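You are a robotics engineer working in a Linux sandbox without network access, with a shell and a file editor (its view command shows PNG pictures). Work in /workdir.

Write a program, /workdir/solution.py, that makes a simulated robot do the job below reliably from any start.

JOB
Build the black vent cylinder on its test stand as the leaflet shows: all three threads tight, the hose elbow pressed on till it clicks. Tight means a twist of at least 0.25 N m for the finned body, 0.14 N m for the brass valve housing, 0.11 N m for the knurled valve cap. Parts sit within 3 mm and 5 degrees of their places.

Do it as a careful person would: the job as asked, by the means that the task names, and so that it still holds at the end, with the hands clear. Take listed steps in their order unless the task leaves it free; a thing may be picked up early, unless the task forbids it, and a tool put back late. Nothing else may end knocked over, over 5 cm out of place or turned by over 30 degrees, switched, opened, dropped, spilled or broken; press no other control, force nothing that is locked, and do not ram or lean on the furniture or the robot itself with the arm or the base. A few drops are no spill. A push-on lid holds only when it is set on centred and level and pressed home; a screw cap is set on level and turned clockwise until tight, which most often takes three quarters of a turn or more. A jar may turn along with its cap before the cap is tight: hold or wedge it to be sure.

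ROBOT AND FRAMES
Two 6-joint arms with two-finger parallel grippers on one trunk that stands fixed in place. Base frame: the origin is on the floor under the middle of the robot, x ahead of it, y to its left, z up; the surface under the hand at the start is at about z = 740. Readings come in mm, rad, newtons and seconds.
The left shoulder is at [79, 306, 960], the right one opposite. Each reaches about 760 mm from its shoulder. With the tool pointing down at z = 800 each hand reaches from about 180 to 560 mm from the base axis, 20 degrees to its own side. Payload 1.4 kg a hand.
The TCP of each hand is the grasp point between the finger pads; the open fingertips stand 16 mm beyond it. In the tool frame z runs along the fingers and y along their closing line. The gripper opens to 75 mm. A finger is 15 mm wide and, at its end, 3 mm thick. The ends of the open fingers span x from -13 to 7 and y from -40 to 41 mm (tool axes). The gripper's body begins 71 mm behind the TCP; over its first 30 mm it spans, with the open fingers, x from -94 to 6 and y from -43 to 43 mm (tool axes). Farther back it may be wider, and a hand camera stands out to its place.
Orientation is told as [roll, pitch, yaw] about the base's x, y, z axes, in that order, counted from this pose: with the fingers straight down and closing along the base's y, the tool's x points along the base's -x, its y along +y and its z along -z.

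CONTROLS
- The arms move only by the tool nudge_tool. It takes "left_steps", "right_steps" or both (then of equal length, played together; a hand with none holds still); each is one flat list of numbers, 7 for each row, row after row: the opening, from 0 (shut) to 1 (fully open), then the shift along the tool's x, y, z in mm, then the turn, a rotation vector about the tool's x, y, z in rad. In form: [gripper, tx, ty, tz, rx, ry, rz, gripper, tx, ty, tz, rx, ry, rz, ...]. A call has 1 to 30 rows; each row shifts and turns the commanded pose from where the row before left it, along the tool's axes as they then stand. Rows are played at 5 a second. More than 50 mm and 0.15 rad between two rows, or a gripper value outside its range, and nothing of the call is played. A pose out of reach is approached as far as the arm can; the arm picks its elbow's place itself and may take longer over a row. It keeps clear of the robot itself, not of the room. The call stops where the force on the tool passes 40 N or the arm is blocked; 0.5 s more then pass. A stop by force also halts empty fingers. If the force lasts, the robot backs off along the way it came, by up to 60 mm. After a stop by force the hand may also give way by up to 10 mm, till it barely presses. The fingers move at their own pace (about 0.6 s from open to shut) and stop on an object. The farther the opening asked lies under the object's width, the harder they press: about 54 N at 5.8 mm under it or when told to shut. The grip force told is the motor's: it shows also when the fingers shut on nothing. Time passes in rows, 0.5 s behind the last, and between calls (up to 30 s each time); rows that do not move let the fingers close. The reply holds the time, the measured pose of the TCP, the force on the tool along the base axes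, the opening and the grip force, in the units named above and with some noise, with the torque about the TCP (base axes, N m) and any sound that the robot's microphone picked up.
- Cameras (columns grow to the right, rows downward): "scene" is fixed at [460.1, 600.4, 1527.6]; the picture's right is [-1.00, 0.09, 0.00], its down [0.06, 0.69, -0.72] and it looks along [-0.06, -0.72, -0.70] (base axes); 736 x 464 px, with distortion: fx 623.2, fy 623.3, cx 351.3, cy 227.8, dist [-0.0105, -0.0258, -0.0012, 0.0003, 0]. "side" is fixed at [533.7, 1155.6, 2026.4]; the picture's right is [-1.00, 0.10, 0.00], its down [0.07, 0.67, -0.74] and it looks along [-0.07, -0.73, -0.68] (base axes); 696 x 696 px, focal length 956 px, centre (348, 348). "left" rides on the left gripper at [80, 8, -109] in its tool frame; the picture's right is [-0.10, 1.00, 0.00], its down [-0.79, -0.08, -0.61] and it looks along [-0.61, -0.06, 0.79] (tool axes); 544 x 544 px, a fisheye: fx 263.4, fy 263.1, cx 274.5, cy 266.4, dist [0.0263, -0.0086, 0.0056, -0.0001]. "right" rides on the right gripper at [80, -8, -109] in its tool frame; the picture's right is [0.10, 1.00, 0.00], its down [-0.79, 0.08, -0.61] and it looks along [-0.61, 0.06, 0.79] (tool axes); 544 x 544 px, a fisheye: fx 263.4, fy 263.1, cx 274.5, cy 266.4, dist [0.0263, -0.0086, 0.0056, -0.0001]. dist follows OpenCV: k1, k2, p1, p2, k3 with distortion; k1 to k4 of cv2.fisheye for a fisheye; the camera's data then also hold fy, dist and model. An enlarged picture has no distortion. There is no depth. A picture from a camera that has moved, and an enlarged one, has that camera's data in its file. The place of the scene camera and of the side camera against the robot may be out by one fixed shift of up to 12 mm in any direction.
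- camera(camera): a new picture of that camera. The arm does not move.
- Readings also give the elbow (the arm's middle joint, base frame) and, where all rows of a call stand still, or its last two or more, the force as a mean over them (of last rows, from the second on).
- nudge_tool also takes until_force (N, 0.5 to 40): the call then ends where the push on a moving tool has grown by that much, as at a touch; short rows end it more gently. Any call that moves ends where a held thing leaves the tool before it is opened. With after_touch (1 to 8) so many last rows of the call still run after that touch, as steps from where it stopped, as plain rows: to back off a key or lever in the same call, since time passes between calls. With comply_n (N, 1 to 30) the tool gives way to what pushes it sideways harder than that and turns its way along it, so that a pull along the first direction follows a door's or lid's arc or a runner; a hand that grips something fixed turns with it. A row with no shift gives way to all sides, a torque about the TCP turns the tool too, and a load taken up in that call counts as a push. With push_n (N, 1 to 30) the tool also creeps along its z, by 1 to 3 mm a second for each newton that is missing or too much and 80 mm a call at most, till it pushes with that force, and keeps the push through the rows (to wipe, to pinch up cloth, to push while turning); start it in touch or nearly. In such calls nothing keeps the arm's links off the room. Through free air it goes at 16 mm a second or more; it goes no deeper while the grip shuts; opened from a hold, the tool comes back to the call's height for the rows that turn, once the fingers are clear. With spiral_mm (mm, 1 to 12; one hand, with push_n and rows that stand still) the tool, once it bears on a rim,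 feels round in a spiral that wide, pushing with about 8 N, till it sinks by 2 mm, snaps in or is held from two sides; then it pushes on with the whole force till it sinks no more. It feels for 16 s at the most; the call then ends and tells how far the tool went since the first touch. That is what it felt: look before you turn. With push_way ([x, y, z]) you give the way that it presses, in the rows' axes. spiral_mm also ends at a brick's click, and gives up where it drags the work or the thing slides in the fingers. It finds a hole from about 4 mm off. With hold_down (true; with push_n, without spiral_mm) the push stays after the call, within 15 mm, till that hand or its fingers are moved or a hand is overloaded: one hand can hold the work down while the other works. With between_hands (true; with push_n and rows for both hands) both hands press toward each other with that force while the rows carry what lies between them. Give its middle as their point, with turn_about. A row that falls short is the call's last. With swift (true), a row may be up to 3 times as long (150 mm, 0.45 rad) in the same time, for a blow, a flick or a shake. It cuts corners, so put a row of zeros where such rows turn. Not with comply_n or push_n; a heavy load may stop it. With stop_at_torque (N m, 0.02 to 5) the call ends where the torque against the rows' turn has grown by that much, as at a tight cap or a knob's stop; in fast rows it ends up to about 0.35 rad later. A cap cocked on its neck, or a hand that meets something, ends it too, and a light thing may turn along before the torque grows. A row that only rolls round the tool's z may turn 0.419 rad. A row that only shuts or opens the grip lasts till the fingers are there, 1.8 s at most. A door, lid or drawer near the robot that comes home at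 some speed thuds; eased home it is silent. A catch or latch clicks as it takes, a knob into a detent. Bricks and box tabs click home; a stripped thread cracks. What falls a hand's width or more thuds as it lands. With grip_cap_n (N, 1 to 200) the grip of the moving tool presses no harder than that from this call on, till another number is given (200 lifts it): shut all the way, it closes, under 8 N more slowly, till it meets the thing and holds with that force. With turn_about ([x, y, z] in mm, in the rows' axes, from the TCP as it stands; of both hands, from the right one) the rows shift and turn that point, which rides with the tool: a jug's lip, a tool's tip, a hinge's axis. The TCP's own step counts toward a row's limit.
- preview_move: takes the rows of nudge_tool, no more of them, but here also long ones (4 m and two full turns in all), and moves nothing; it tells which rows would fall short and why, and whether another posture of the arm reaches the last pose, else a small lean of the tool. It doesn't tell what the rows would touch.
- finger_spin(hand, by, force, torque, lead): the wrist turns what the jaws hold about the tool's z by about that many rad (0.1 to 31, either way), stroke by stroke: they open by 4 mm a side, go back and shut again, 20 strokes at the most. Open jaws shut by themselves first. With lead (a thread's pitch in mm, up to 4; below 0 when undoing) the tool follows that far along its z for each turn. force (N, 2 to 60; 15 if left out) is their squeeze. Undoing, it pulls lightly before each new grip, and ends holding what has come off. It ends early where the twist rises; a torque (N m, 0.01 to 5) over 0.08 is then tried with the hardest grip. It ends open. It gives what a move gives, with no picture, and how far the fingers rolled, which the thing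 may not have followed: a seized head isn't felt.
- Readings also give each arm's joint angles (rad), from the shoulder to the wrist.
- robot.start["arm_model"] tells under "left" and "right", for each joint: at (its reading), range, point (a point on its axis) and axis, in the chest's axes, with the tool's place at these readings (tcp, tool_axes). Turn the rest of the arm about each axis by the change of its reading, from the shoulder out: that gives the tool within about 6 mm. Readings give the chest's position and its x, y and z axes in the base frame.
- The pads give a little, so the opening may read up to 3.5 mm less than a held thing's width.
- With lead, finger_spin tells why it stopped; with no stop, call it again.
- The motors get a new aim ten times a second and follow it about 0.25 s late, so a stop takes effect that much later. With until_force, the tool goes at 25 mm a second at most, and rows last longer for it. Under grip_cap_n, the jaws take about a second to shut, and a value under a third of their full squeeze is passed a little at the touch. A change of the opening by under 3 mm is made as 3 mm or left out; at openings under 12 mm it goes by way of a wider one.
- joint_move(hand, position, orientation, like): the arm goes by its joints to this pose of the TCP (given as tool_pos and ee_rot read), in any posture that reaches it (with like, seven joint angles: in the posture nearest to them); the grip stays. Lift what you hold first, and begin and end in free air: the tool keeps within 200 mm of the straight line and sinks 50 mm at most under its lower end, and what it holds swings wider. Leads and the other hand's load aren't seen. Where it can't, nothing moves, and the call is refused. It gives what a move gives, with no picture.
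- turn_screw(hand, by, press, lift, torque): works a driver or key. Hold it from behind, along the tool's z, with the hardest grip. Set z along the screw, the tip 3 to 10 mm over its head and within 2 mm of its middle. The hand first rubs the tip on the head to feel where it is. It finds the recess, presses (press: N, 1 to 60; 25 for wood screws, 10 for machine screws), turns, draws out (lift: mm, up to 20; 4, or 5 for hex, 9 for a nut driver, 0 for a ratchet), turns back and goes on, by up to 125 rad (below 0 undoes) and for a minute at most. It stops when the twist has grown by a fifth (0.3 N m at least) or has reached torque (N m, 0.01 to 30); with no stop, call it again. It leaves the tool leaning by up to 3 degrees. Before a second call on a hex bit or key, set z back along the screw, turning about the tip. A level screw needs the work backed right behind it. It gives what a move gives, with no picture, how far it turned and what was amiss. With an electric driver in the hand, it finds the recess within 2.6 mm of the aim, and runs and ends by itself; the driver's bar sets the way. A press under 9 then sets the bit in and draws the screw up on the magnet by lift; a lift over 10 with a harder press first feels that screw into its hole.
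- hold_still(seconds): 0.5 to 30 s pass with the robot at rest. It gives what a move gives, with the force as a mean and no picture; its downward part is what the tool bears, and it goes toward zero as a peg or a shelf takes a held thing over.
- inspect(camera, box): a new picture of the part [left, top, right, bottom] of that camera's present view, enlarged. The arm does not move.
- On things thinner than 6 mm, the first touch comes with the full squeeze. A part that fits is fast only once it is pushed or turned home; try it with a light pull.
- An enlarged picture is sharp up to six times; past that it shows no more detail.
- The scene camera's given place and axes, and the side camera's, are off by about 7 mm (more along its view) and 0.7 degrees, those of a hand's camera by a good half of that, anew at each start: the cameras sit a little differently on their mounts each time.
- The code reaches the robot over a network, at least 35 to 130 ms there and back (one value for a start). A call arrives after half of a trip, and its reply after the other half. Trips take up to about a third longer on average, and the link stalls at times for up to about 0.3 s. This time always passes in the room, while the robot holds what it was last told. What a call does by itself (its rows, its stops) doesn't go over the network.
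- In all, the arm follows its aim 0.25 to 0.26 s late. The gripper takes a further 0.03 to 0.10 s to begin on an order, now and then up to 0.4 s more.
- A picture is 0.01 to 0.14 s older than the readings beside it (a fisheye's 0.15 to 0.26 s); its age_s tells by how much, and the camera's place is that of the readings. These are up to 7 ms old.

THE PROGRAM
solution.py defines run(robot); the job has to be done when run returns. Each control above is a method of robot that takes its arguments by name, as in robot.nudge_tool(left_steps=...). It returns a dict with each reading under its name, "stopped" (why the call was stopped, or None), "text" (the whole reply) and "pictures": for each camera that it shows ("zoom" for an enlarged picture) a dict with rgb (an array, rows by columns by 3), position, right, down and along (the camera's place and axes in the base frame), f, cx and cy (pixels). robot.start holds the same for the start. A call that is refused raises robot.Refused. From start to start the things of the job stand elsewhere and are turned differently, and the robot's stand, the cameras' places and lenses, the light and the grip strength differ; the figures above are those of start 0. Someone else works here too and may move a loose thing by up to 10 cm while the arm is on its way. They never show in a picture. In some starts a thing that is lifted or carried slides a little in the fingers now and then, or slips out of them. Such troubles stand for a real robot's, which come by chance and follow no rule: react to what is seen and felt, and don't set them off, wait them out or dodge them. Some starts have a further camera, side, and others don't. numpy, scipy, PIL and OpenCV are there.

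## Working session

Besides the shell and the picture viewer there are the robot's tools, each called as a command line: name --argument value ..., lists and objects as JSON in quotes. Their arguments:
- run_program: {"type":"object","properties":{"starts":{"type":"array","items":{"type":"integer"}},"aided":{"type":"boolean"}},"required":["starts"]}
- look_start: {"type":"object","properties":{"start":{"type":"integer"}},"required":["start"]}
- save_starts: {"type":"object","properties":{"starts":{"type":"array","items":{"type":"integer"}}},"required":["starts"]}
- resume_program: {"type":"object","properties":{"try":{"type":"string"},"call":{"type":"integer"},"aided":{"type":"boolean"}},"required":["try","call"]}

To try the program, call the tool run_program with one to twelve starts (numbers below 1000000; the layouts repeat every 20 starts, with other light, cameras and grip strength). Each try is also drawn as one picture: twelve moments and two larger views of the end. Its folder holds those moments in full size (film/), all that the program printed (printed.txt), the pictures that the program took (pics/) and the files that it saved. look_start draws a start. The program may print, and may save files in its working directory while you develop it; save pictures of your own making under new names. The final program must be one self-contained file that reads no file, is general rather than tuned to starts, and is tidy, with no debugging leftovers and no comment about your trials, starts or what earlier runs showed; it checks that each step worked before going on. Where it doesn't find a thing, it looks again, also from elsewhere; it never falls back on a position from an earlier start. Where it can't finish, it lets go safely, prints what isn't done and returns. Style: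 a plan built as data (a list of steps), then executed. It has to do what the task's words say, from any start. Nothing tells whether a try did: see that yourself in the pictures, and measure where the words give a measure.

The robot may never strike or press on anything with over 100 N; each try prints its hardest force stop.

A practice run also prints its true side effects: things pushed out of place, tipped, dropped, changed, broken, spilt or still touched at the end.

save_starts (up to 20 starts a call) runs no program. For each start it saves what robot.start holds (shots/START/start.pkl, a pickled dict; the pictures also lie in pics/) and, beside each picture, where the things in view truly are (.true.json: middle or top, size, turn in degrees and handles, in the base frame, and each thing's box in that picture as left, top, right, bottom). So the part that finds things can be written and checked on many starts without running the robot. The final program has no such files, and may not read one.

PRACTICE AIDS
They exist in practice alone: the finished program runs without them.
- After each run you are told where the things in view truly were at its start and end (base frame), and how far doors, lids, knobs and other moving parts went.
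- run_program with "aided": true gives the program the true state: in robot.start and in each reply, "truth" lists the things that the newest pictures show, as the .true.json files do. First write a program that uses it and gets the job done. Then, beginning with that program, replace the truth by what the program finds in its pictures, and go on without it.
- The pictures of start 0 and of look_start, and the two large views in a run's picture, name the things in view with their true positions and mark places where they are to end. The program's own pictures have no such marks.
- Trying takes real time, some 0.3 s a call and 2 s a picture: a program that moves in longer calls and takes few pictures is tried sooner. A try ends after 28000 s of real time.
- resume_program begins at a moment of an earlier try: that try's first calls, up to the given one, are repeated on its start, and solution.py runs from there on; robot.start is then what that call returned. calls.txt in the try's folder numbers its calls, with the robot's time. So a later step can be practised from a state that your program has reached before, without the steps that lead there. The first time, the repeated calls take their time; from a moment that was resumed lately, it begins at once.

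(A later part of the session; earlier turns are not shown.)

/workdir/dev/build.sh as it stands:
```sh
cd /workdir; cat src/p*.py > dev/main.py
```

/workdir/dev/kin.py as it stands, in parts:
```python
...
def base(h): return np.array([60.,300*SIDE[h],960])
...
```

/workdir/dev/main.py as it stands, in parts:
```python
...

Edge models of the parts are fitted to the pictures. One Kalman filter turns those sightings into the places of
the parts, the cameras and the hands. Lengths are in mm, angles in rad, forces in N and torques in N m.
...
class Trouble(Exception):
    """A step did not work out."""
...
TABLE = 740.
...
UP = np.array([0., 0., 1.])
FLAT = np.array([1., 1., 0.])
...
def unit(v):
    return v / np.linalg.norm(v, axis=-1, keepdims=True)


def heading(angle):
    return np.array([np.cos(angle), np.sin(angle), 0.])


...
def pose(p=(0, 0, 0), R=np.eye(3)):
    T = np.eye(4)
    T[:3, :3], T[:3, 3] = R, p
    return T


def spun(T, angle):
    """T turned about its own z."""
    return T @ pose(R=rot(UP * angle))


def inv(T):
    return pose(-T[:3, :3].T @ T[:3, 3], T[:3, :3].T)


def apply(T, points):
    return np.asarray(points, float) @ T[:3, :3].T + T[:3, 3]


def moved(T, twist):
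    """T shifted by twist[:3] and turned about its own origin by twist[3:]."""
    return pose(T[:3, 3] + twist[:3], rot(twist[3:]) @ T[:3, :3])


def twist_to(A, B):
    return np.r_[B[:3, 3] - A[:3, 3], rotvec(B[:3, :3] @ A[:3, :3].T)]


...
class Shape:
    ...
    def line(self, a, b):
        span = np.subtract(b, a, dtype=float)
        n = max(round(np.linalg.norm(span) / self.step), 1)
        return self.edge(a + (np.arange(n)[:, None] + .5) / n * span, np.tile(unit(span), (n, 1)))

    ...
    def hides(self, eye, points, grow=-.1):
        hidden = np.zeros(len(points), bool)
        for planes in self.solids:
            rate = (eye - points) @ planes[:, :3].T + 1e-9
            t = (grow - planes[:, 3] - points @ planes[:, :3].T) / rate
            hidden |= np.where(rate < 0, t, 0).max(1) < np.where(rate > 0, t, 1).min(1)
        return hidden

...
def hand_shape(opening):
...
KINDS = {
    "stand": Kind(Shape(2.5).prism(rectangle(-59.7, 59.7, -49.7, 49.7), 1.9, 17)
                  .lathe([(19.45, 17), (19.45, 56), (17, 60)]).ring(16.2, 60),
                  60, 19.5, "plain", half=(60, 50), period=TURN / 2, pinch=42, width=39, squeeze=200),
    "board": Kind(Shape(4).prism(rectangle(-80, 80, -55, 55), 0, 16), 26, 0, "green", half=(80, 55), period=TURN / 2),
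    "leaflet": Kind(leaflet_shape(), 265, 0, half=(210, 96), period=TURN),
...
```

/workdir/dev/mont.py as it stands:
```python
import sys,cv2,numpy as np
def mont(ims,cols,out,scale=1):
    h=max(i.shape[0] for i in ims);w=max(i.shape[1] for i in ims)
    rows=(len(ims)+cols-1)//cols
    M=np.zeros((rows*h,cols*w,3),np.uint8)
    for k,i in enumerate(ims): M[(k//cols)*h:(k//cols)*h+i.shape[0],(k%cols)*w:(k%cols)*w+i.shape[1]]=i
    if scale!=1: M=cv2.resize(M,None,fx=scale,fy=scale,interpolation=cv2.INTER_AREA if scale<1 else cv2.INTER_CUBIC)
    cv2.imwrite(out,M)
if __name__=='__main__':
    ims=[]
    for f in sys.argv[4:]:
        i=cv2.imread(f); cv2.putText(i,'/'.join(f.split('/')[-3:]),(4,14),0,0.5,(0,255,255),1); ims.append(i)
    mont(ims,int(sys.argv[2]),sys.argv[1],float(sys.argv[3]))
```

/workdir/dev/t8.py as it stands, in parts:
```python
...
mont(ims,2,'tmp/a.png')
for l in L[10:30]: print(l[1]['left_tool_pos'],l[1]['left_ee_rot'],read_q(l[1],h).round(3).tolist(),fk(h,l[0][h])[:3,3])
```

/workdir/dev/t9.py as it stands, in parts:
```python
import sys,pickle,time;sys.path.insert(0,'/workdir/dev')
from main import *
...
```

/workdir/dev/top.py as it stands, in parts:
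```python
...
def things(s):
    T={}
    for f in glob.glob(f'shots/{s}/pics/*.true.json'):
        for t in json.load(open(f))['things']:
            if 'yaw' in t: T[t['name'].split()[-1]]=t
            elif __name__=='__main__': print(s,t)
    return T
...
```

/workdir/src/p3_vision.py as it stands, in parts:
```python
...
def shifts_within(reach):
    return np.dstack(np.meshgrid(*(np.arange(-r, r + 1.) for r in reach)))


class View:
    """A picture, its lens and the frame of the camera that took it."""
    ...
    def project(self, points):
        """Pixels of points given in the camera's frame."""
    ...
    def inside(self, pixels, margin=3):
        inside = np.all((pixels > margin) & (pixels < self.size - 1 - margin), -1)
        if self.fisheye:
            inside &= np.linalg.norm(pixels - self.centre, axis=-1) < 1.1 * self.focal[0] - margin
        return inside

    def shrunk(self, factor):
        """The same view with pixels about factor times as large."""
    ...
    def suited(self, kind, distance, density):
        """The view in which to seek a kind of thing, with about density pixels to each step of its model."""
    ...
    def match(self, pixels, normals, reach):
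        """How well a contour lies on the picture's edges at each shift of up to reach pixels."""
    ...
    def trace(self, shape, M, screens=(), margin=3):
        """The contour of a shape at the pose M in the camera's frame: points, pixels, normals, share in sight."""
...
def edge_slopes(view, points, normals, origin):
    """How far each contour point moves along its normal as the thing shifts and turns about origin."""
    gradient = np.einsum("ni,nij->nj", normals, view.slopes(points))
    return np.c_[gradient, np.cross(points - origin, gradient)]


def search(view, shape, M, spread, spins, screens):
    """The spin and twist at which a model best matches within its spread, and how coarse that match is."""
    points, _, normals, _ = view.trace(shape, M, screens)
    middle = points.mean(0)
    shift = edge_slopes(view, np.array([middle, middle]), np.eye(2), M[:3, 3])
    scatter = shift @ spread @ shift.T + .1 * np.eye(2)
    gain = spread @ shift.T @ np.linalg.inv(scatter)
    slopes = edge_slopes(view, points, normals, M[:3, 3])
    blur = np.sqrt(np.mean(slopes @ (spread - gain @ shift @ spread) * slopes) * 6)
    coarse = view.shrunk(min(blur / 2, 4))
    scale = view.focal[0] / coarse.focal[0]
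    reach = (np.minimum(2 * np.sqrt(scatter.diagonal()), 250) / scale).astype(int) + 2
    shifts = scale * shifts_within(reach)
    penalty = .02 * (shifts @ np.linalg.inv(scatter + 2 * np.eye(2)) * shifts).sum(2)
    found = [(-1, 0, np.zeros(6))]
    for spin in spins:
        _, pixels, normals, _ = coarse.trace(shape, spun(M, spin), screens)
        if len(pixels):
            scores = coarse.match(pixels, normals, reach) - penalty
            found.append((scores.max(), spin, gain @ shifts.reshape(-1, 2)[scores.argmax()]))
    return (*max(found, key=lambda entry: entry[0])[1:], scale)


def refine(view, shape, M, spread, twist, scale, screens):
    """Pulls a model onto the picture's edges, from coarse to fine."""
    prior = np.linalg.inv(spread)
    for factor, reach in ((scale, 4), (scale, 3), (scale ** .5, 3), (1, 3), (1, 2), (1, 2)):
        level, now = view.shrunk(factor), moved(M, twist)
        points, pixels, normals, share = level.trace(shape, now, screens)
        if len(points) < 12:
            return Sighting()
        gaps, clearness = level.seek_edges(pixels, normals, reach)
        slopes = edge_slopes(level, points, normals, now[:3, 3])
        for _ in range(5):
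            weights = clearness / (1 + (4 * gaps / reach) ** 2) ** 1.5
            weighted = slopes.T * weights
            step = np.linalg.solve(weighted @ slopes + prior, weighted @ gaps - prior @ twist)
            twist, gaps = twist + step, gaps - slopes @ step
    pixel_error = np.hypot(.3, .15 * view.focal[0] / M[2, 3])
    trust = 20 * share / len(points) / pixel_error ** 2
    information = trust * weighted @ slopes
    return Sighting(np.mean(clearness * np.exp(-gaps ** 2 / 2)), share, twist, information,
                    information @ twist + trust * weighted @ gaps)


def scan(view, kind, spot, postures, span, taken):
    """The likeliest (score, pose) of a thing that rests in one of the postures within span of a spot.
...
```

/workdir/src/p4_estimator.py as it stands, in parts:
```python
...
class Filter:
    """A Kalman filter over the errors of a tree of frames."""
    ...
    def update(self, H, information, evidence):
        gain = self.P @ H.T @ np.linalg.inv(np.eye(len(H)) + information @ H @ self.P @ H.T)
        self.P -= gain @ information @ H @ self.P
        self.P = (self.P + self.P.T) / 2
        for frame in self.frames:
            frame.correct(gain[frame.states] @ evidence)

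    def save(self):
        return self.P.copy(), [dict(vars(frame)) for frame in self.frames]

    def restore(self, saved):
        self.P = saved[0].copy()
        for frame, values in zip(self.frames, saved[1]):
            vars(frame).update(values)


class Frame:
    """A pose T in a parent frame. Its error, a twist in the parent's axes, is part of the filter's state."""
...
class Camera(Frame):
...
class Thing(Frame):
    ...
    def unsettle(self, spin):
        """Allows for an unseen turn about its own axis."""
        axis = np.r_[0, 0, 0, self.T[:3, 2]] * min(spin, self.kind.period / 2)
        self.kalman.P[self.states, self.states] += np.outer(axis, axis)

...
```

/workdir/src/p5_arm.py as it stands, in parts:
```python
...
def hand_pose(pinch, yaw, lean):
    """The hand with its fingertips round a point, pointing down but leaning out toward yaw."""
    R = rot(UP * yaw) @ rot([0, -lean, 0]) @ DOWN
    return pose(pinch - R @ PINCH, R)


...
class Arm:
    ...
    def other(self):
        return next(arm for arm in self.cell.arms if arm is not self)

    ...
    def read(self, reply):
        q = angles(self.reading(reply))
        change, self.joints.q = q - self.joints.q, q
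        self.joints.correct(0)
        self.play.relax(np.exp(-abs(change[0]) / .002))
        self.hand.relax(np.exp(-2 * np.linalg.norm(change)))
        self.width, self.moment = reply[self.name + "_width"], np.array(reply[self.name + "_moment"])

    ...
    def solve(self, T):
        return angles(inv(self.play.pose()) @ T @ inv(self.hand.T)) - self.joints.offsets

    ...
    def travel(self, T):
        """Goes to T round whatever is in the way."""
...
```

```bash
cd /workdir; python3 - <<'E'
s=open('src/p3_vision.py').read()
a=s.index('def search(');b=s.index('def refine(')
s=s[:a]+'''def search(view, kind, M, spread, spins, screens):
    """The spin and twist at which a model best matches within its spread, and how coarse that match is."""
    points, _, normals, _ = view.trace(kind.shape, M, screens, margin=-np.inf)
    middle = points.mean(0)
    shift = edge_slopes(view, np.array([middle, middle]), np.eye(2), M[:3, 3])
    scatter = shift @ spread @ shift.T + .1 * np.eye(2)
    gain = spread @ shift.T @ np.linalg.inv(scatter)
    slopes = edge_slopes(view, points, normals, M[:3, 3])
    blur = np.sqrt(np.mean(slopes @ (spread - gain @ shift @ spread) * slopes) * 6)
    coarse = view.shrunk(min(blur / 2, 3))
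    scale = view.focal[0] / coarse.focal[0]
    reach = (np.minimum(2 * np.sqrt(scatter.diagonal()), 250) / scale).astype(int) + 2
    shifts = scale * shifts_within(reach)
    penalty = .02 * (shifts @ np.linalg.inv(scatter + 2 * np.eye(2)) * shifts).sum(2)
    found = [(-1, 0, np.zeros(6))]
    for spin in spins:
        _, pixels, normals, _ = coarse.trace(kind.shape, spun(M, spin), screens)
        if len(pixels):
            scores = coarse.match(pixels, normals, reach) - penalty
            found.append((scores.max(), spin, gain @ shifts.reshape(-1, 2)[scores.argmax()]))
    return (*max(found, key=lambda entry: entry[0])[1:], scale)


'''+s[b:]
s=s.replace("trust = 20 * share","trust = 10 * share")
open('src/p3_vision.py','w').write(s)
E
cat > src/p6_cell.py <<'E'
# ---------------------------------------------------------------------------------------- looking at the work cell

LEAST_QUALITY = .42
MODEL_ERROR = np.diag([.5, .5, .5, .006, .006, .006]) ** 2
ON_TABLE = np.array([1, 1, 0, 0, 0, 0])
SPAN = 60
TILES = [np.array([x, y, TABLE]) for x in (290, 530, 770) for y in range(-600, 601, 4 * SPAN)]
CORNERS = np.array([(-1, -1, 0), (-1, 1, 0), (1, 1, 0), (1, -1, 0)])


class Cell:
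    """The robot and all that it knows of the table."""

    def __init__(self, robot):
        self.robot, self.kalman = robot, Filter()
        self.arms = [Arm(self, "left"), Arm(self, "right")]
        self.cameras = [Camera(self.kalman, name, picture, None, np.eye(4), (9, 9, 9, .012, .012, .012))
                        for name, picture in robot.start["pictures"].items() if name in ("scene", "side")]
        self.cameras += [arm.camera for arm in self.arms]
        self.things = {name: Thing(self.kalman, name) for name in KINDS}
        self.stand = self.things["stand"]
        self.column = Frame(self.kalman, self.stand, spread=(.4, .4, 0, .01, .01, 0))
        self.stack, self.fixtures = [self.stand], []
        self.shots, self.resting, self.heard = {}, True, ""

    def call(self, control, **arguments):
        try:
            reply = getattr(self.robot, control)(**arguments)
        except self.robot.Refused as refusal:
            raise Trouble(f"{control} was refused: {refusal}") from refusal
        if "left_tool_pos" in reply:
            self.shots, self.resting = {}, control == "hold_still"
            self.heard += "".join(line for line in reply["text"].splitlines() if line.startswith("heard"))
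            for arm in self.arms:
                arm.read(reply)
        return reply

    def rest(self):
        if not self.resting:
            self.call("hold_still", seconds=.5)

    def others(self, *but):
        return [thing for thing in self.things.values() if thing.known and thing not in but]

    def blocks(self, *but):
        return self.fixtures + [block for thing in self.others(*but) for block in thing.blocks()]

    def screens(self, camera, points, *but):
        """The hands and things that may hide some of the points (camera frame) from a camera."""
        near = [(hand_shape(arm.width), arm.hand, 1.5) for arm in self.arms]
        near += [(thing.kind.shape, thing, .5) for thing in self.others(*but)]
        near = [(shape, inv(frame.pose()) @ camera.pose(), grow) for shape, frame, grow in near]
        return [(shape, M, grow) for shape, M, grow in near if shape.hides(M[:3, 3], apply(M, points), 5).any()]

    def zoom(self, camera, pixels, margin):
        box = np.clip([pixels.min(0) - margin, pixels.max(0) + margin], 0, camera.lens.size)
        return View(self.call("inspect", camera=camera.name, box=box.ravel().tolist())["pictures"]["zoom"], camera)

    def bearing_on(self, thing, camera):
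        """The thing's pose in the camera's frame, and how that changes with the filter's states."""
        to_camera, place = inv(camera.pose()), thing.place()
        return to_camera @ thing.pose(), np.kron(np.eye(2), to_camera[:3, :3]) @ (thing.slopes(place)
                                                                                  - camera.slopes(place))

    def sight(self, thing, camera):
        """Fits a thing in an enlarged picture and learns from it. Tells whether it showed; None if it could not."""
        self.rest()
        kind, (M, H) = thing.kind, self.bearing_on(thing, camera)
        spread = H @ self.kalman.P @ H.T
        screens = self.screens(camera, apply(M, kind.shape.points), thing)
        points, pixels, _, share = camera.lens.trace(kind.shape, M, screens)
        if share < .25:
            return None
        shift = camera.lens.slopes(M[:3, 3])
        view = self.zoom(camera, pixels, 3 * np.sqrt(np.diag(shift @ spread[:3, :3] @ shift.T)) + 12)
        view = view.suited(kind, points[:, 2].mean(), 4)
        axis = np.r_[0, 0, 0, M[:3, 2]]
        spins = kind.spins(2.5 * np.sqrt(axis @ spread @ axis))
        narrow = np.eye(6) - np.outer(axis, axis) * (1 - 1 / len(spins))
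        window = 3 * narrow @ spread @ narrow.T + MODEL_ERROR
        spin, twist, scale = search(view, kind, M, window, spins, screens)
        seen = refine(view, kind.shape, spun(M, spin), window, twist, scale, screens)
        if seen.quality < LEAST_QUALITY or seen.share < .2 or seen.twist @ np.linalg.solve(window, seen.twist) > 12:
            return False
        thing.T = spun(thing.T, spin)
        thing.unsettle(abs(spin))
        self.kalman.update(H, seen.information, seen.evidence)
        return True

    def look(self, thing, cameras=None):
        """How many of the cameras see the thing about where it is expected."""
        return sum(bool(self.sight(thing, camera)) for camera in cameras or self.cameras)

    def tile(self, camera, middle):
        """An enlarged picture of a square of the table, or None if the camera does not see it."""
        key = (camera.name, *middle)
        if key not in self.shots:
            steps = np.linspace(-2.3 * SPAN, 2.3 * SPAN, 7)
            points = apply(inv(camera.pose()), middle + list(itertools.product(steps, steps, (0, 40))))
            pixels = camera.lens.project(points)
            shown = camera.lens.inside(pixels)
            self.shots[key] = self.zoom(camera, pixels[shown], 10) if shown.sum() > 8 else None
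        return self.shots[key]

    def picture(self, camera):
        if camera.name not in self.shots:
            self.shots[camera.name] = View(self.call("camera", camera=camera.name)["pictures"][camera.name], camera)
        return self.shots[camera.name]

    def candidates(self, thing, camera, tiles, postures):
        to_camera, found = inv(camera.pose()), []
        taken = [apply(to_camera @ other.pose(), other.kind.shape.points) for other in self.others(thing)]
        for middle in tiles:
            view = self.picture(camera) if thing.kind.extent > 25 else self.tile(camera, middle)
            for spot in middle + SPAN * CORNERS if view else ():
                if camera.lens.inside(camera.lens.project(apply(to_camera, spot)), -20):
                    found.append(scan(view, thing.kind, spot, postures, SPAN, taken))
            if view and thing.kind.extent <= 25:
                view.cache.clear()
        return [T for score, T in sorted(found, key=lambda entry: -entry[0])[:3] if score > .3]

    def confirm(self, thing, T, camera):
        """Takes it that a thing stands where one camera suggests, if two cameras then see it there."""
        saved = self.kalman.save()
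        thing.put(None, T, 60 * ON_TABLE, spin=3 * thing.kind.shape.step / thing.kind.extent)
        M, H = self.bearing_on(thing, camera)
        self.kalman.update(H[:3], (np.eye(3) - np.outer(unit(M[:3, 3]), unit(M[:3, 3]))) / (2 * thing.kind.shape.step) ** 2,
                           np.zeros(3))
        if self.sight(thing, camera) and self.look(thing, [other for other in self.cameras if other is not camera]):
            return True
        self.kalman.restore(saved)
        return False

    def find(self, thing, tiles=TILES):
        """Scans the table with one camera after another. Tells whether the thing was found."""
        self.rest()
        thing.known = False
        postures = [spun(pose(UP * thing.kind.lift), spin) for spin in thing.kind.spins()]
        return any(self.confirm(thing, T, camera)
                   for camera in self.cameras for T in self.candidates(thing, camera, tiles, postures))


E
cat > src/p7_skills.py <<'E'
# ------------------------------------------------------------------------------------------------------- survey

LOOKOUTS = [(.1, 260, .55), (.7, 240, .5), (-.45, 280, .6), (.2, 400, .7), (.3, 260, .1)]
EXERCISES = [(330, 960, 0, .25), (340, 940, .9, .3), (380, 950, -.9, .4), (450, 950, 0, .9), (260, 930, .3, .1)]


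def lookout(arm, outward, reach, lean, inward=0.):
    yaw = arm.side * outward
    return hand_pose(arm.base.place() + reach * heading(yaw) + 85 * UP, yaw - arm.side * inward, lean)


def locate(cell, *names):
    """Finds the things that are not known, from one pair of lookouts after another."""
    for station in LOOKOUTS:
        missing = [cell.things[name] for name in names if not cell.things[name].known]
        if not missing:
            return
        for arm in cell.arms:
            arm.travel(lookout(arm, *station))
        for thing in missing:
            cell.find(thing)
    for name in names:
        if not cell.things[name].known:
            raise Trouble(f"the {name} is nowhere to be seen")


def calibrate(cell):
    """Learns where the hands truly are by looking at the known things in several postures."""
    for arm in cell.arms:
        home = arm.goal
        marks = sorted(cell.others(), key=lambda thing: arm.reach(thing.place()))[:4]
        facing = np.clip(arm.side * np.mean([arm.facing(thing.place()) for thing in marks]), -.7, .5) * arm.side
        for reach, height, turn, lean in EXERCISES:
            place = arm.base.place() * FLAT + reach * heading(facing - .2 * turn) + UP * height
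            arm.travel(hand_pose(place, facing + turn, lean))
            for thing in marks:
                cell.sight(thing, arm.camera)
        arm.travel(home)


E
cat > dev/debug.py <<'E'
import os,sys,time,pickle,traceback
os.environ['OMP_NUM_THREADS']=os.environ['OPENBLAS_NUM_THREADS']='1'
import main
from main import *
cv2.setNumThreads(1)
np.set_printoptions(precision=1,suppress=True,linewidth=200)
LOG=open('log.txt','w',buffering=1);S=dict(n=0,t=0,truth={},last=None)
def log(*a): print('%4d %5.0f'%(S['n'],S['t']),*a,file=LOG)
def wrapm(cls,name):
    def deco(f):
        old=getattr(cls,name);setattr(cls,name,lambda *a,**k:f(old,*a,**k))
    return deco
@wrapm(Cell,'call')
def _(old,self,control,**k):
    r=old(self,control,**k);S['n']+=1;S['t']=r.get('clock',S['t']);S['cell']=self
    if 'left_tool_pos' in r: S['r']=r
    S['now']={t['name'].split()[-1]:t for t in r.get('truth',[]) if 'yaw' in t};S['truth'].update(S['now'])
    h=[l for l in r['text'].splitlines() if l.startswith('heard')]
    if r.get('stopped') or h: log('   !',r.get('stopped'),h)
    return r
def true_place(t):
    return np.array([*t['centre'][:2],np.mean(t['foot_top_z'])])-8*heading(np.radians(t['yaw']))*t['name'].endswith('elbow')
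@wrapm(main,'refine')
def _(old,view,shape,M,spread,twist,scale,screens):
    s=old(view,shape,M,spread,twist,scale,screens);S['last']=(view,shape,M,spread,twist,scale,screens,s);return s
@wrapm(Cell,'sight')
def _(old,self,thing,camera):
    S['last']=None;self.rest();M0,H=self.bearing_on(thing,camera);C=H@self.kalman.P@H.T;ok=old(self,thing,camera)
    if S['last']:
        view,shape,M,spread,twist,scale,screens,s=S['last'];t=S['now'].get(thing.name)
        e=apply(thing.pose(),UP*thing.kind.height/2)-true_place(t) if t else ''
        if s.twist is None: log('    see',thing.name,camera.name,'no points');return ok
        d=s.twist@np.linalg.solve(np.eye(6)+s.information@C,s.information@s.twist)
        log('    see %-7s %-5s %s q=%.2f sh=%.2f d2=%.0f w2=%.0f'%(thing.name,camera.name,'ok' if ok else 'NO',s.quality,s.share,d,s.twist@np.linalg.solve(spread,s.twist)),s.twist*[1,1,1,57,57,57],'err',e)
        px=view.trace(shape,moved(M,s.twist),screens)[1];p0=view.trace(shape,M,screens,-1e9)[1]
        if len(px):
            A=np.vstack([px,p0]);c=(A.max(0)+A.min(0))/2;k=300/(np.ptp(A,axis=0).max()*1.2+20)
            im=cv2.warpAffine(np.uint8(np.clip(view.rgb[...,::-1]*(2 if view.rgb.dtype!=np.uint8 else 1),0,255)),np.c_[np.eye(2)*k,150-c*k],(300,300))
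            for p in p0[::3]: cv2.circle(im,tuple(np.int32(((p-c)*k+150)*8)),4,(0,255,0),-1,cv2.LINE_AA,3)
            for p in px: cv2.circle(im,tuple(np.int32(((p-c)*k+150)*8)),4,(255,0,255),-1,cv2.LINE_AA,3)
            cv2.imwrite('s%04d_%s_%s_%s.jpg'%(S['n'],thing.name,camera.name,'ok' if ok else 'NO'),im)
    return ok
@wrapm(Cell,'find')
def _(old,self,thing,*a,**k):
    t0=time.process_time();ok=old(self,thing,*a,**k);t=S['truth'].get(thing.name)
    log('FIND',thing.name,ok,thing.place(),'err',apply(thing.pose(),UP*thing.kind.height/2)-true_place(t) if t and ok else '?','cpu %.1f'%(time.process_time()-t0));return ok
@wrapm(Arm,'settle')
def _(old,self,T,*a,**k):
    n=S['n'];r=old(self,T,*a,**k);log('    settle',self.name,S['n']-n,twist_to(self.hand.pose(),T)*[1,1,1,57,57,57]);return r
E
cat > solution.py <<'E'
import sys;sys.path.insert(0,'/workdir/dev')
from debug import *
def run(robot):
    cell=Cell(robot)
    try:
        locate(cell,'washer','board','stand','body','sleeve');calibrate(cell);locate(cell,'cap','housing','elbow','poppet','spring');cell.find(cell.things['leaflet'])
    except Trouble as e: print(e)
    print([c.name for c in cell.cameras],'cpu %.0f'%time.process_time())
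E
sh dev/build.sh; cd tmp; python3 -c "
import sys;sys.path.insert(0,'../dev')
from main import *
for n,k in KINDS.items(): print(n,round(k.extent),len(k.spins()),len(k.shape.points))"
```

```text
washer 27 1 275
board 97 16 288
stand 78 20 558
body 29 2 328
sleeve 27 1 257
cap 13 1 315
housing 14 3 390
elbow 24 39 197
poppet 5 1 134
spring 5 1 90
leaflet 230 29 144
```

run_program --starts '[20,26]' --aided true

```text
start 20: the program ran to its end; ended at 82 s after 120 calls; force stops 0; side effects: none; picture: runs/025_start20/film.png
truly, at the start (base frame, mm): vent test stand middle [360.0, -54.0, 770.0], turned 165.0 degrees; vent sleeve middle [518.0, 75.0, 776.0], turned 121.0 degrees; sealing washer middle [644.0, 138.0, 764.0], turned 157.0 degrees; valve poppet middle [588.0, -150.0, 753.0], turned -18.0 degrees; valve spring middle [457.0, -296.0, 751.0], turned -20.0 degrees; finned body middle [617.0, -85.0, 801.0], turned 22.0 degrees; brass valve housing middle [427.0, -336.0, 759.0], turned -100.0 degrees; knurled valve cap middle [254.0, -459.0, 757.0], turned 27.0 degrees; hose elbow middle [365.0, -198.0, 751.0], turned -123.0 degrees; valve parts board middle [311.0, -318.0, 753.0], turned -135.0 degrees
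truly, at the end (base frame, mm): vent test stand middle [360.0, -54.0, 770.0], turned 165.0 degrees; vent sleeve middle [518.0, 75.0, 776.0], turned 121.0 degrees; sealing washer middle [644.0, 138.0, 764.0], turned 157.0 degrees; valve poppet middle [588.0, -150.0, 753.0], turned -18.0 degrees; valve spring middle [457.0, -296.0, 751.0], turned -20.0 degrees; finned body middle [617.0, -85.0, 801.0], turned 22.0 degrees; brass valve housing middle [427.0, -336.0, 759.0], turned -100.0 degrees; knurled valve cap middle [254.0, -459.0, 757.0], turned 27.0 degrees; hose elbow middle [365.0, -198.0, 751.0], turned -123.0 degrees; valve parts board middle [311.0, -318.0, 753.0], turned -135.0 degrees
['scene', 'side', 'left', 'right'] cpu 15

start 26: the program ran to its end; ended at 91 s after 152 calls; force stops 0; side effects: none; picture: runs/025_start26/film.png
truly, at the start (base frame, mm): vent test stand middle [537.0, 75.0, 770.0], turned -76.0 degrees; vent sleeve middle [378.0, 184.0, 776.0], turned 22.0 degrees; sealing washer middle [481.0, 463.0, 764.0], turned 158.0 degrees; valve poppet middle [535.0, 190.0, 753.0], turned -160.0 degrees; valve spring middle [449.0, -225.0, 751.0], turned 116.0 degrees; finned body middle [536.0, 253.0, 801.0], turned -109.0 degrees; brass valve housing middle [624.0, -92.0, 759.0], turned 47.0 degrees; knurled valve cap middle [461.0, 223.0, 757.0], turned 123.0 degrees; hose elbow middle [421.0, 16.0, 751.0], turned -114.0 degrees; valve parts board middle [445.0, -105.0, 753.0], turned -90.0 degrees; washer rest middle [481.0, 463.0, 753.0], turned -112.0 degrees; vent leaflet middle [723.0, 220.0, 873.0], turned -92.0 degrees
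truly, at the end (base frame, mm): vent test stand middle [537.0, 75.0, 770.0], turned -76.0 degrees; vent sleeve middle [378.0, 184.0, 776.0], turned 22.0 degrees; sealing washer middle [481.0, 463.0, 764.0], turned 158.0 degrees; valve poppet middle [535.0, 190.0, 753.0], turned -160.0 degrees; valve spring middle [449.0, -225.0, 751.0], turned 116.0 degrees; finned body middle [536.0, 253.0, 801.0], turned -109.0 degrees; brass valve housing middle [624.0, -92.0, 759.0], turned 47.0 degrees; knurled valve cap middle [461.0, 223.0, 757.0], turned 123.0 degrees; hose elbow middle [421.0, 16.0, 751.0], turned -114.0 degrees; washer rest middle [481.0, 463.0, 753.0], turned -112.0 degrees; valve parts board middle [445.0, -105.0, 753.0], turned -90.0 degrees; black coax plug middle [420.0, 597.0, 747.0], turned -90.0 degrees
['scene', 'side', 'left', 'right'] cpu 18
```

```bash
cd /workdir; cut -c1-130 runs/025_start26/log.txt | tr -s ' '
```

```text
 5 6 see washer scene ok q=0.87 sh=1.00 d2=1 w2=0 [-1.7 1.2 6.9 0.1 0.3 -0.5] err [ -6.1 -18.2 0. ]
 6 6 see washer side ok q=0.83 sh=1.00 d2=3 w2=1 [ 15.4 -25.2 15.8 0.7 0.1 0.4] err [-1.2 -6.9 0. ]
 7 6 see washer left ok q=0.88 sh=1.00 d2=4 w2=2 [-0.3 -3.1 9.4 -1.3 1. -3.7] err [ 0.6 -3.6 0. ]
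 7 6 FIND washer True [481.6 459.4 762. ] err [ 0.6 -3.6 0. ] cpu 0.3
 8 6 see board scene ok q=0.89 sh=1.00 d2=0 w2=0 [ 0.3 1.8 -4.5 -0.1 0.4 0.2] err [ 8.1 -3.9 0. ]
 9 6 see board side ok q=0.91 sh=1.00 d2=2 w2=1 [-10.6 -0.8 3.2 0.2 0.6 0.8] err [-3.2 -5.8 0. ]
 10 6 see board left ok q=0.81 sh=1.00 d2=2 w2=1 [-0.9 11.8 6.6 -0.4 0.6 -1.1] err [-3.2 -6. 0. ]
 11 6 see board right ok q=0.89 sh=1.00 d2=3 w2=3 [ 8.3 6. -4.3 -0.4 -1.7 0.7] err [-3.9 -4.7 0. ]
 11 6 FIND board True [ 441.1 -109.7 740. ] err [-3.9 -4.7 0. ] cpu 0.7
 12 6 see stand scene ok q=0.69 sh=1.00 d2=2 w2=3 [ 1.1 -1.9 6.8 0.4 2.1 1.5] err [-2.3 -6.2 0. ]
 13 6 see stand side NO q=0.72 sh=1.00 d2=39 w2=16 [-0.3 -2.6 3.9 0.4 0.1 -0.1] err [-2.3 -6.2 0. ]
 14 6 see stand left ok q=0.74 sh=1.00 d2=9 w2=4 [ 1.2 1.3 -0.4 -0.6 -0.5 -0.1] err [-1.9 -5.7 0. ]
 15 6 see stand right ok q=0.73 sh=1.00 d2=12 w2=5 [ 4.8 -1. -2.3 -0.3 0.8 -0.3] err [-1.4 -6.9 0. ]
 15 6 FIND stand True [535.6 68.1 740. ] err [-1.4 -6.9 0. ] cpu 2.9
 16 6 see body scene ok q=0.67 sh=1.00 d2=1 w2=1 [-0.5 -0.1 -1.9 -0.2 -0.7 -0.7] err [-3.1 -4.8 0. ]
 17 6 see body side ok q=0.63 sh=1.00 d2=6 w2=4 [-0.2 0.2 0.2 -0.2 2.9 2. ] err [-3. -5.2 0. ]
 18 6 see body left ok q=0.63 sh=1.00 d2=5 w2=2 [-0.4 0.1 -1.2 0.4 0.5 -0.2] err [-2.8 -6.5 0. ]
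 19 6 see body right NO q=0.65 sh=0.93 d2=71 w2=18 [-1.8 -2.3 3.1 0.5 -2.5 0.3] err [-2.8 -6.5 0. ]
 19 6 FIND body True [533.2 246.5 740. ] err [-2.8 -6.5 0. ] cpu 0.7
 20 6 see sleeve scene ok q=0.94 sh=1.00 d2=0 w2=0 [-0.9 1. -1.4 -0.1 0. -0.1] err [-1.9 -7.1 0. ]
 21 6 see sleeve side ok q=0.90 sh=1.00 d2=2 w2=0 [-0.3 -0.2 0.3 -0. -0.1 -0. ] err [-1.3 -7.1 0. ]
 22 6 see sleeve left ok q=0.92 sh=1.00 d2=2 w2=1 [ 0.1 0.5 -0.4 0.2 -0.1 -0.1] err [-1. -7.7 0. ]
 22 6 FIND sleeve True [377. 176.3 740. ] err [-1. -7.7 0. ] cpu 0.3
 25 16 see sleeve left ok q=0.91 sh=1.00 d2=7 w2=2 [-3.3 -4.1 -2.7 0.2 -0.2 0.1] err [-3.1 -6.2 0. ]
 26 16 see washer left ok q=0.83 sh=1.00 d2=1 w2=0 [-0.1 -0.9 -0.1 -0. 0. -0.2] err [-2.6 -6.3 0. ]
 27 16 see body left ok q=0.62 sh=1.00 d2=1 w2=0 [ 0.1 -0. -0.1 0.1 -0.2 0.1] err [-3.7 -6.3 0. ]
 28 16 see stand left ok q=0.69 sh=0.93 d2=5 w2=3 [ 0.3 0.3 -1.3 -0.3 -0.3 -0.2] err [-2.1 -8.2 0. ]
 31 21 see sleeve left ok q=0.87 sh=1.00 d2=3 w2=1 [ 0.7 2.1 3.8 -0.2 0.2 0. ] err [-3. -5.6 0. ]
 32 21 see body left ok q=0.65 sh=0.96 d2=2 w2=3 [-0.5 -0.1 0.8 0.1 -1.3 0.7] err [-3.5 -5.5 0. ]
 33 21 see stand left ok q=0.55 sh=1.00 d2=17 w2=7 [ 1.2 1.3 -0.4 -0.2 -0.1 -0.2] err [-2. -7. 0.]
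 36 28 see sleeve left ok q=0.91 sh=1.00 d2=2 w2=1 [-0.3 0.8 -1.1 0.2 -0. -0.1] err [-2.7 -5.2 0. ]
 37 28 see washer left ok q=0.87 sh=0.60 d2=3 w2=1 [-0.1 0.6 -1.6 0. 0.2 0.1] err [-1.5 -4.8 0. ]
 38 28 see body left ok q=0.54 sh=0.94 d2=0 w2=0 [-0. 0.1 -0.1 0.1 0.4 -0.1] err [-2.7 -5. 0. ]
 39 28 see stand left ok q=0.70 sh=1.00 d2=7 w2=3 [-0.4 0.8 -0. -0.4 0.3 0.1] err [-1.6 -6.6 0. ]
 42 33 see body left ok q=0.68 sh=1.00 d2=10 w2=3 [-1.8 1.9 5.1 -0. 0. -0.2] err [-3.2 -4.8 0. ]
 43 33 see stand left ok q=0.61 sh=1.00 d2=13 w2=6 [ 0.2 2.1 -1. -0.6 -0.1 -0.2] err [-2.1 -6.1 0. ]
 46 38 see sleeve left ok q=0.91 sh=1.00 d2=3 w2=1 [ 0.5 -1.2 -0.3 0.3 0.1 0.2] err [-2.9 -4.6 0. ]
 47 38 see washer left ok q=0.84 sh=0.60 d2=0 w2=0 [-0.1 -0.2 0.1 0.1 0.1 0. ] err [-2.1 -4.4 0. ]
 48 38 see body left ok q=0.65 sh=0.98 d2=2 w2=1 [ 0.3 -0.4 0. 0.1 -0.2 0.4] err [-3.2 -4.6 0. ]
 49 38 see stand left ok q=0.67 sh=0.44 d2=5 w2=2 [ 0.4 0.5 -0.2 0. -0.2 -0.1] err [-2.1 -6.1 0. ]
 53 44 see board right ok q=0.86 sh=1.00 d2=2 w2=1 [ 2.4 4.8 1.4 0. 0.2 -0.1] err [-5.2 -4.2 0. ]
 54 44 see sleeve right ok q=0.92 sh=0.30 d2=1 w2=0 [-0.3 -0.6 1. 0.3 -0.1 -0.1] err [-3.6 -3.7 0. ]
 55 44 see stand right ok q=0.75 sh=1.00 d2=23 w2=5 [ 1.1 0.4 1.2 0.4 -0.2 -0. ] err [-3.2 -5.1 0. ]
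 56 44 see body right ok q=0.64 sh=1.00 d2=29 w2=7 [-0.2 -1.8 1.2 0.6 0. 0.3] err [-4.2 -3.7 0. ]
 59 49 see board right ok q=0.68 sh=1.00 d2=9 w2=5 [-6.2 -4.8 -3.1 1.4 -0.5 -0.1] err [-6.2 -4.4 0. ]
 60 49 see sleeve right ok q=0.90 sh=1.00 d2=2 w2=4 [ 0.2 1.1 -2.3 -0.5 -0. 0. ] err [-3.9 -3.2 0. ]
 61 49 see stand right ok q=0.72 sh=0.90 d2=8 w2=5 [-0.1 0.7 -1.1 -0.7 -0.3 -0.4] err [-3.4 -4.8 0. ]
 64 56 see board right ok q=0.89 sh=1.00 d2=1 w2=1 [-0.2 0.8 0.6 0.3 0.1 0.1] err [-6.2 -4.3 0. ]
 65 56 see sleeve right ok q=0.91 sh=1.00 d2=2 w2=1 [-0.1 0.6 -0.7 0.4 0.1 0.1] err [-3.9 -3.3 0. ]
 66 56 see stand right ok q=0.78 sh=0.72 d2=12 w2=5 [ 0.5 0.6 1.2 -0. -0.2 -0.2] err [-3. -5.1 0. ]
 67 56 see body right ok q=0.65 sh=1.00 d2=20 w2=5 [-0.4 -1.4 0.2 0.4 0.2 -0.2] err [-3.9 -3.8 -0. ]
 70 61 see sleeve right ok q=0.89 sh=1.00 d2=7 w2=3 [-3.1 -0.5 -5.2 -0.1 -0.2 -0.1] err [-3.9 -2.8 0. ]
 71 61 see stand right ok q=0.70 sh=1.00 d2=13 w2=5 [-0. 1.7 0.3 -0.5 0.1 -0. ] err [-3.5 -4. 0. ]
 72 61 see body right ok q=0.61 sh=1.00 d2=3 w2=2 [-0.1 0.4 -0.8 0.2 0. 0.3] err [-4.1 -3. -0. ]
 75 66 see board right ok q=0.88 sh=0.89 d2=7 w2=2 [-0.9 -2.4 -1.7 0.1 0.1 0.2] err [-6.6 -3.4 0. ]
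 76 66 see sleeve right ok q=0.90 sh=1.00 d2=2 w2=1 [ 0.8 0.1 -0.5 0. 0.2 0. ] err [-3.8 -2.4 0. ]
 77 66 see stand right ok q=0.66 sh=0.52 d2=11 w2=3 [ 0.4 0.9 0.1 -0. -0.2 -0. ] err [-3.4 -4. 0. ]
 99 74 see cap scene ok q=0.81 sh=1.00 d2=0 w2=1 [-0.4 -0.1 -0.4 -0.2 0.1 -0.1] err [-3.4 -3.3 0. ]
 100 74 see cap side ok q=0.80 sh=1.00 d2=14 w2=2 [-0.2 -0.6 0.7 -0.2 -0. -0.1] err [-2.9 -3.8 0. ]
 101 74 see cap left ok q=0.79 sh=1.00 d2=0 w2=1 [-0.5 0.4 -0.9 -0. -0.1 0. ] err [-2.9 -3.8 0. ]
 102 74 see cap right ok q=0.77 sh=1.00 d2=0 w2=0 [-0.8 -0.3 -0.2 0.2 -0. -0.1] err [-2.9 -3.8 0. ]
 102 74 FIND cap True [458.1 219.2 740. ] err [-2.9 -3.8 0. ] cpu 0.8
 103 74 see housing scene NO q=0.23 sh=1.00 d2=0 w2=0 [-0.7 -0.4 0.6 -0. -1.3 -0.9] err [-190.1 342.6 -0.1]
 119 74 see housing side ok q=0.84 sh=1.00 d2=0 w2=2 [ 0. -0.2 -0. 0.4 -5.2 -3.7] err [-6.5 -6.2 -0.1]
 120 74 see housing scene ok q=0.79 sh=0.78 d2=7 w2=1 [-0.5 0.6 0.1 0. 0. -0.1] err [-6.1 -4.9 -0.1]
 121 74 see housing left ok q=0.69 sh=1.00 d2=6 w2=2 [-0.3 -1.8 0.4 0.1 0.4 -0.2] err [-6. -5.1 -0.1]
 122 74 see housing right ok q=0.80 sh=1.00 d2=0 w2=1 [ 0. 0.3 0.3 -0.2 -0.2 0.1] err [-6.1 -5.2 -0.1]
 122 74 FIND housing True [617.9 -97.2 740. ] err [-6.1 -5.2 -0.1] cpu 1.8
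 123 74 see elbow scene ok q=0.73 sh=1.00 d2=0 w2=0 [-0.3 -0.3 0.5 -0. 0.9 0.4] err [-5.2 -2.9 0. ]
 124 74 see elbow side ok q=0.77 sh=1.00 d2=3 w2=1 [ 0.1 0.3 0.5 0.1 -0.5 -0.4] err [-5.3 -3. 0. ]
 125 74 see elbow left ok q=0.73 sh=1.00 d2=2 w2=1 [-0.4 -0.5 0.4 -0. -0.3 0. ] err [-5.3 -3. 0. ]
 126 74 see elbow right ok q=0.73 sh=1.00 d2=1 w2=1 [ 0.5 -0.2 0.3 -0.1 0.2 -0.2] err [-5.4 -2.9 0. ]
 126 74 FIND elbow True [418.9 20.4 740. ] err [-5.4 -2.9 0. ] cpu 2.2
 127 74 see poppet scene ok q=0.75 sh=1.00 d2=0 w2=1 [-0.2 0.3 -0.9 -0.2 -0. -0. ] err [-3.9 -3.8 0. ]
 128 74 see poppet side ok q=0.79 sh=1.00 d2=7 w2=1 [ 0.2 0.5 -0.8 -0.1 0.1 -0. ] err [-3.8 -3.7 0. ]
 129 74 see poppet left ok q=0.74 sh=1.00 d2=8 w2=2 [ 0.4 -0.3 -0.5 -0. 0.1 0.3] err [-4. -3.6 0. ]
 130 74 see poppet right ok q=0.78 sh=1.00 d2=7 w2=1 [-0.4 -0.3 -0. 0.1 0. 0. ] err [-3.8 -3.9 0. ]
 130 74 FIND poppet True [531.2 186.1 740. ] err [-3.8 -3.9 0. ] cpu 1.2
 131 74 see spring scene ok q=0.50 sh=1.00 d2=0 w2=0 [-0. -0.3 0.7 0. 0. -0. ] err [-7.3 -2.8 0. ]
 132 74 see spring side ok q=0.46 sh=1.00 d2=6 w2=2 [ 0.2 0.9 -0.4 0.2 -0. 0. ] err [-7.1 -3.9 0. ]
 133 74 see spring left ok q=0.45 sh=1.00 d2=6 w2=1 [ 0.1 -0.6 0.5 0. -0. 0. ] err [-7. -3.7 0. ]
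 134 74 see spring right ok q=0.53 sh=1.00 d2=1 w2=1 [ 0.3 -0.3 0.3 -0.2 -0. -0.1] err [-7.1 -3.6 0. ]
 134 74 FIND spring True [ 441.9 -228.6 740. ] err [-7.1 -3.6 0. ] cpu 1.4
 136 74 see leaflet scene ok q=0.47 sh=0.90 d2=4 w2=2 [-5.4 -2.6 3.8 -0.1 -1.9 -0.7] err 
 137 74 see leaflet side NO q=0.18 sh=0.89 d2=1 w2=0 [-9. -8.4 12.1 0.1 -0. 0. ] err 
 138 74 see leaflet left NO q=0.15 sh=0.91 d2=4 w2=2 [ 33.8 -11.4 -25.7 -0.2 0.2 -0. ] err 
 139 74 see leaflet right NO q=0.13 sh=0.42 d2=0 w2=0 [ 9.8 -2.7 -8.6 -0. -0. -0. ] err 
 140 74 see leaflet scene ok q=0.47 sh=0.85 d2=5 w2=2 [ 5.7 2.5 -4.1 -0. 0.5 1. ] err 
 141 74 see leaflet side NO q=0.17 sh=0.89 d2=0 w2=0 [ 3.1 2.9 -4.1 0. -0. 0.1] err 
 142 74 see leaflet left NO q=0.17 sh=0.90 d2=4 w2=2 [ 37.3 -13. -28.7 -0.2 0.1 -0. ] err 
 143 74 see leaflet right NO q=0.14 sh=0.44 d2=1 w2=0 [-17.1 4.7 14.9 0. -0. 0. ] err 
 145 74 see leaflet side ok q=0.99 sh=0.51 d2=5 w2=3 [-27.9 -6.8 9.7 -0. -3.1 -2.6] err 
 146 74 see leaflet scene NO q=0.12 sh=1.00 d2=0 w2=0 [-4.8 4.2 -6.2 0.1 -0.1 -0. ] err 
 147 74 see leaflet side ok q=0.99 sh=0.50 d2=5 w2=3 [-27.6 -6.4 9.1 -0. -3.2 -2.6] err 
 148 74 see leaflet scene NO q=0.12 sh=1.00 d2=0 w2=0 [-6.6 5.3 -7.8 0. -0.1 -0. ] err 
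 149 74 see leaflet side ok q=0.45 sh=0.72 d2=6 w2=2 [ 25.1 30.3 -43.5 0.1 0.8 0.6] err 
 150 74 see leaflet scene NO q=0.30 sh=0.93 d2=4 w2=1 [-7.5 3.5 -4.7 0. -0.1 -0. ] err 
 151 74 see leaflet left NO q=0.36 sh=0.65 d2=6 w2=2 [11.7 1. 4.1 0. -0. -0.1] err 
 152 74 see leaflet right ok q=0.44 sh=0.84 d2=1 w2=0 [-4.6 -0.5 -1.1 -0. 0.1 -0. ] err 
 152 74 FIND leaflet True [738.7 313.3 740. ] err [15.7 93.3 0. ] cpu 3.4
```

```bash
cd /workdir; grep -c . runs/025_start20/log.txt; grep -E "NO|FIND|spring" runs/025_start20/log.txt | cut -c1-100 | tr -s ' '; python3 dev/mont.py tmp/a.png 6 1 runs/025_start26/s013[1-9]*.jpg runs/025_start26/s014[59]*.jpg runs/025_start26/s015*.jpg runs/025_start20/s*leaflet*.jpg
```

```text
87
 8 6 FIND washer True [650.4 140. 762. ] err [6.4 2. 0. ] cpu 0.3
 11 6 FIND board True [ 312. -313.2 740. ] err [1. 4.8 0. ] cpu 1.0
 15 6 FIND stand True [363.9 -50.7 740. ] err [3.9 3.3 0. ] cpu 2.1
 19 6 FIND body True [619.8 -80.4 740. ] err [2.8 4.6 0. ] cpu 0.6
 23 6 see sleeve right NO q=0.76 sh=1.00 d2=56 w2=14 [ 1. -2. 2.4 -0.2 -0.2 0.5] err [
 23 6 FIND sleeve True [520.8 79.3 740. ] err [2.8 4.3 0. ] cpu 0.3
 63 48 see sleeve right NO q=0.41 sh=1.00 d2=10 w2=4 [-0.6 -1.4 1.3 0.1 0. 0.1] err [-
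 64 48 see body right NO q=0.60 sh=0.99 d2=57 w2=15 [ 0.4 -4.3 2. 0.5 0.2 0.1] err [
 69 54 see sleeve right NO q=0.89 sh=1.00 d2=26 w2=18 [-0.9 3.8 -3. -1. 0.4 0.7] err [
 70 54 see body right NO q=0.39 sh=0.71 d2=21 w2=4 [-0.2 -0. 0. 0.2 0.6 0.5] err [0
 73 59 see sleeve right NO q=0.89 sh=1.00 d2=30 w2=14 [ 8.3 5.6 -1.7 -0.8 0.1 1.3] err [
 77 64 see board right NO q=0.62 sh=1.00 d2=30 w2=13 [-2.8 -4.2 -1.1 0.2 0. 0.3] err [
 100 71 see cap right NO q=0.33 sh=0.83 d2=16 w2=6 [ 4. 1.1 3.4 -0.6 0.4 0.2] err [ 
 100 71 FIND cap True [ 256.9 -460.6 740. ] err [ 2.9 -1.6 0. ] cpu 0.6
 103 71 see housing right NO q=0.85 sh=1.00 d2=9 w2=24 [ 1.3 -2.4 4.9 -1. 0. 0.3] err [ 
 103 71 FIND housing True [ 430. -337. 740.] err [ 3. -1. -0.1] cpu 0.5
 106 71 FIND elbow True [ 371.2 -191.1 740. ] err [1.8 0.2 0. ] cpu 4.1
 110 71 FIND poppet True [ 590.2 -149.1 740. ] err [2.2 0.9 0. ] cpu 0.9
 111 71 see spring scene ok q=0.48 sh=1.00 d2=0 w2=0 [-0.2 0.3 -0.1 0.1 -0.1 0.1] err [2.
 112 71 see spring side ok q=0.51 sh=1.00 d2=0 w2=0 [ 0. 0. 0.1 0. -0.1 0.1] err [2.
 113 71 see spring right NO q=0.40 sh=1.00 d2=10 w2=2 [ 1. -0.8 0.1 -0.1 -0. 0.1] err [2
 113 71 FIND spring True [ 459.7 -295.6 740. ] err [2.7 0.4 0. ] cpu 1.1
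 115 71 see leaflet scene NO q=0.36 sh=0.86 d2=2 w2=1 [ 10.5 -19.4 24.2 -0.1 1.9 1.6] e
 116 71 see leaflet scene NO q=0.38 sh=0.86 d2=2 w2=1 [-23.8 3.8 -5.3 -0.1 2.1 1.7] e
 120 71 FIND leaflet True [ 746. -323.1 740. ] err [ 7. -0.1 0. ] cpu 1.5
```

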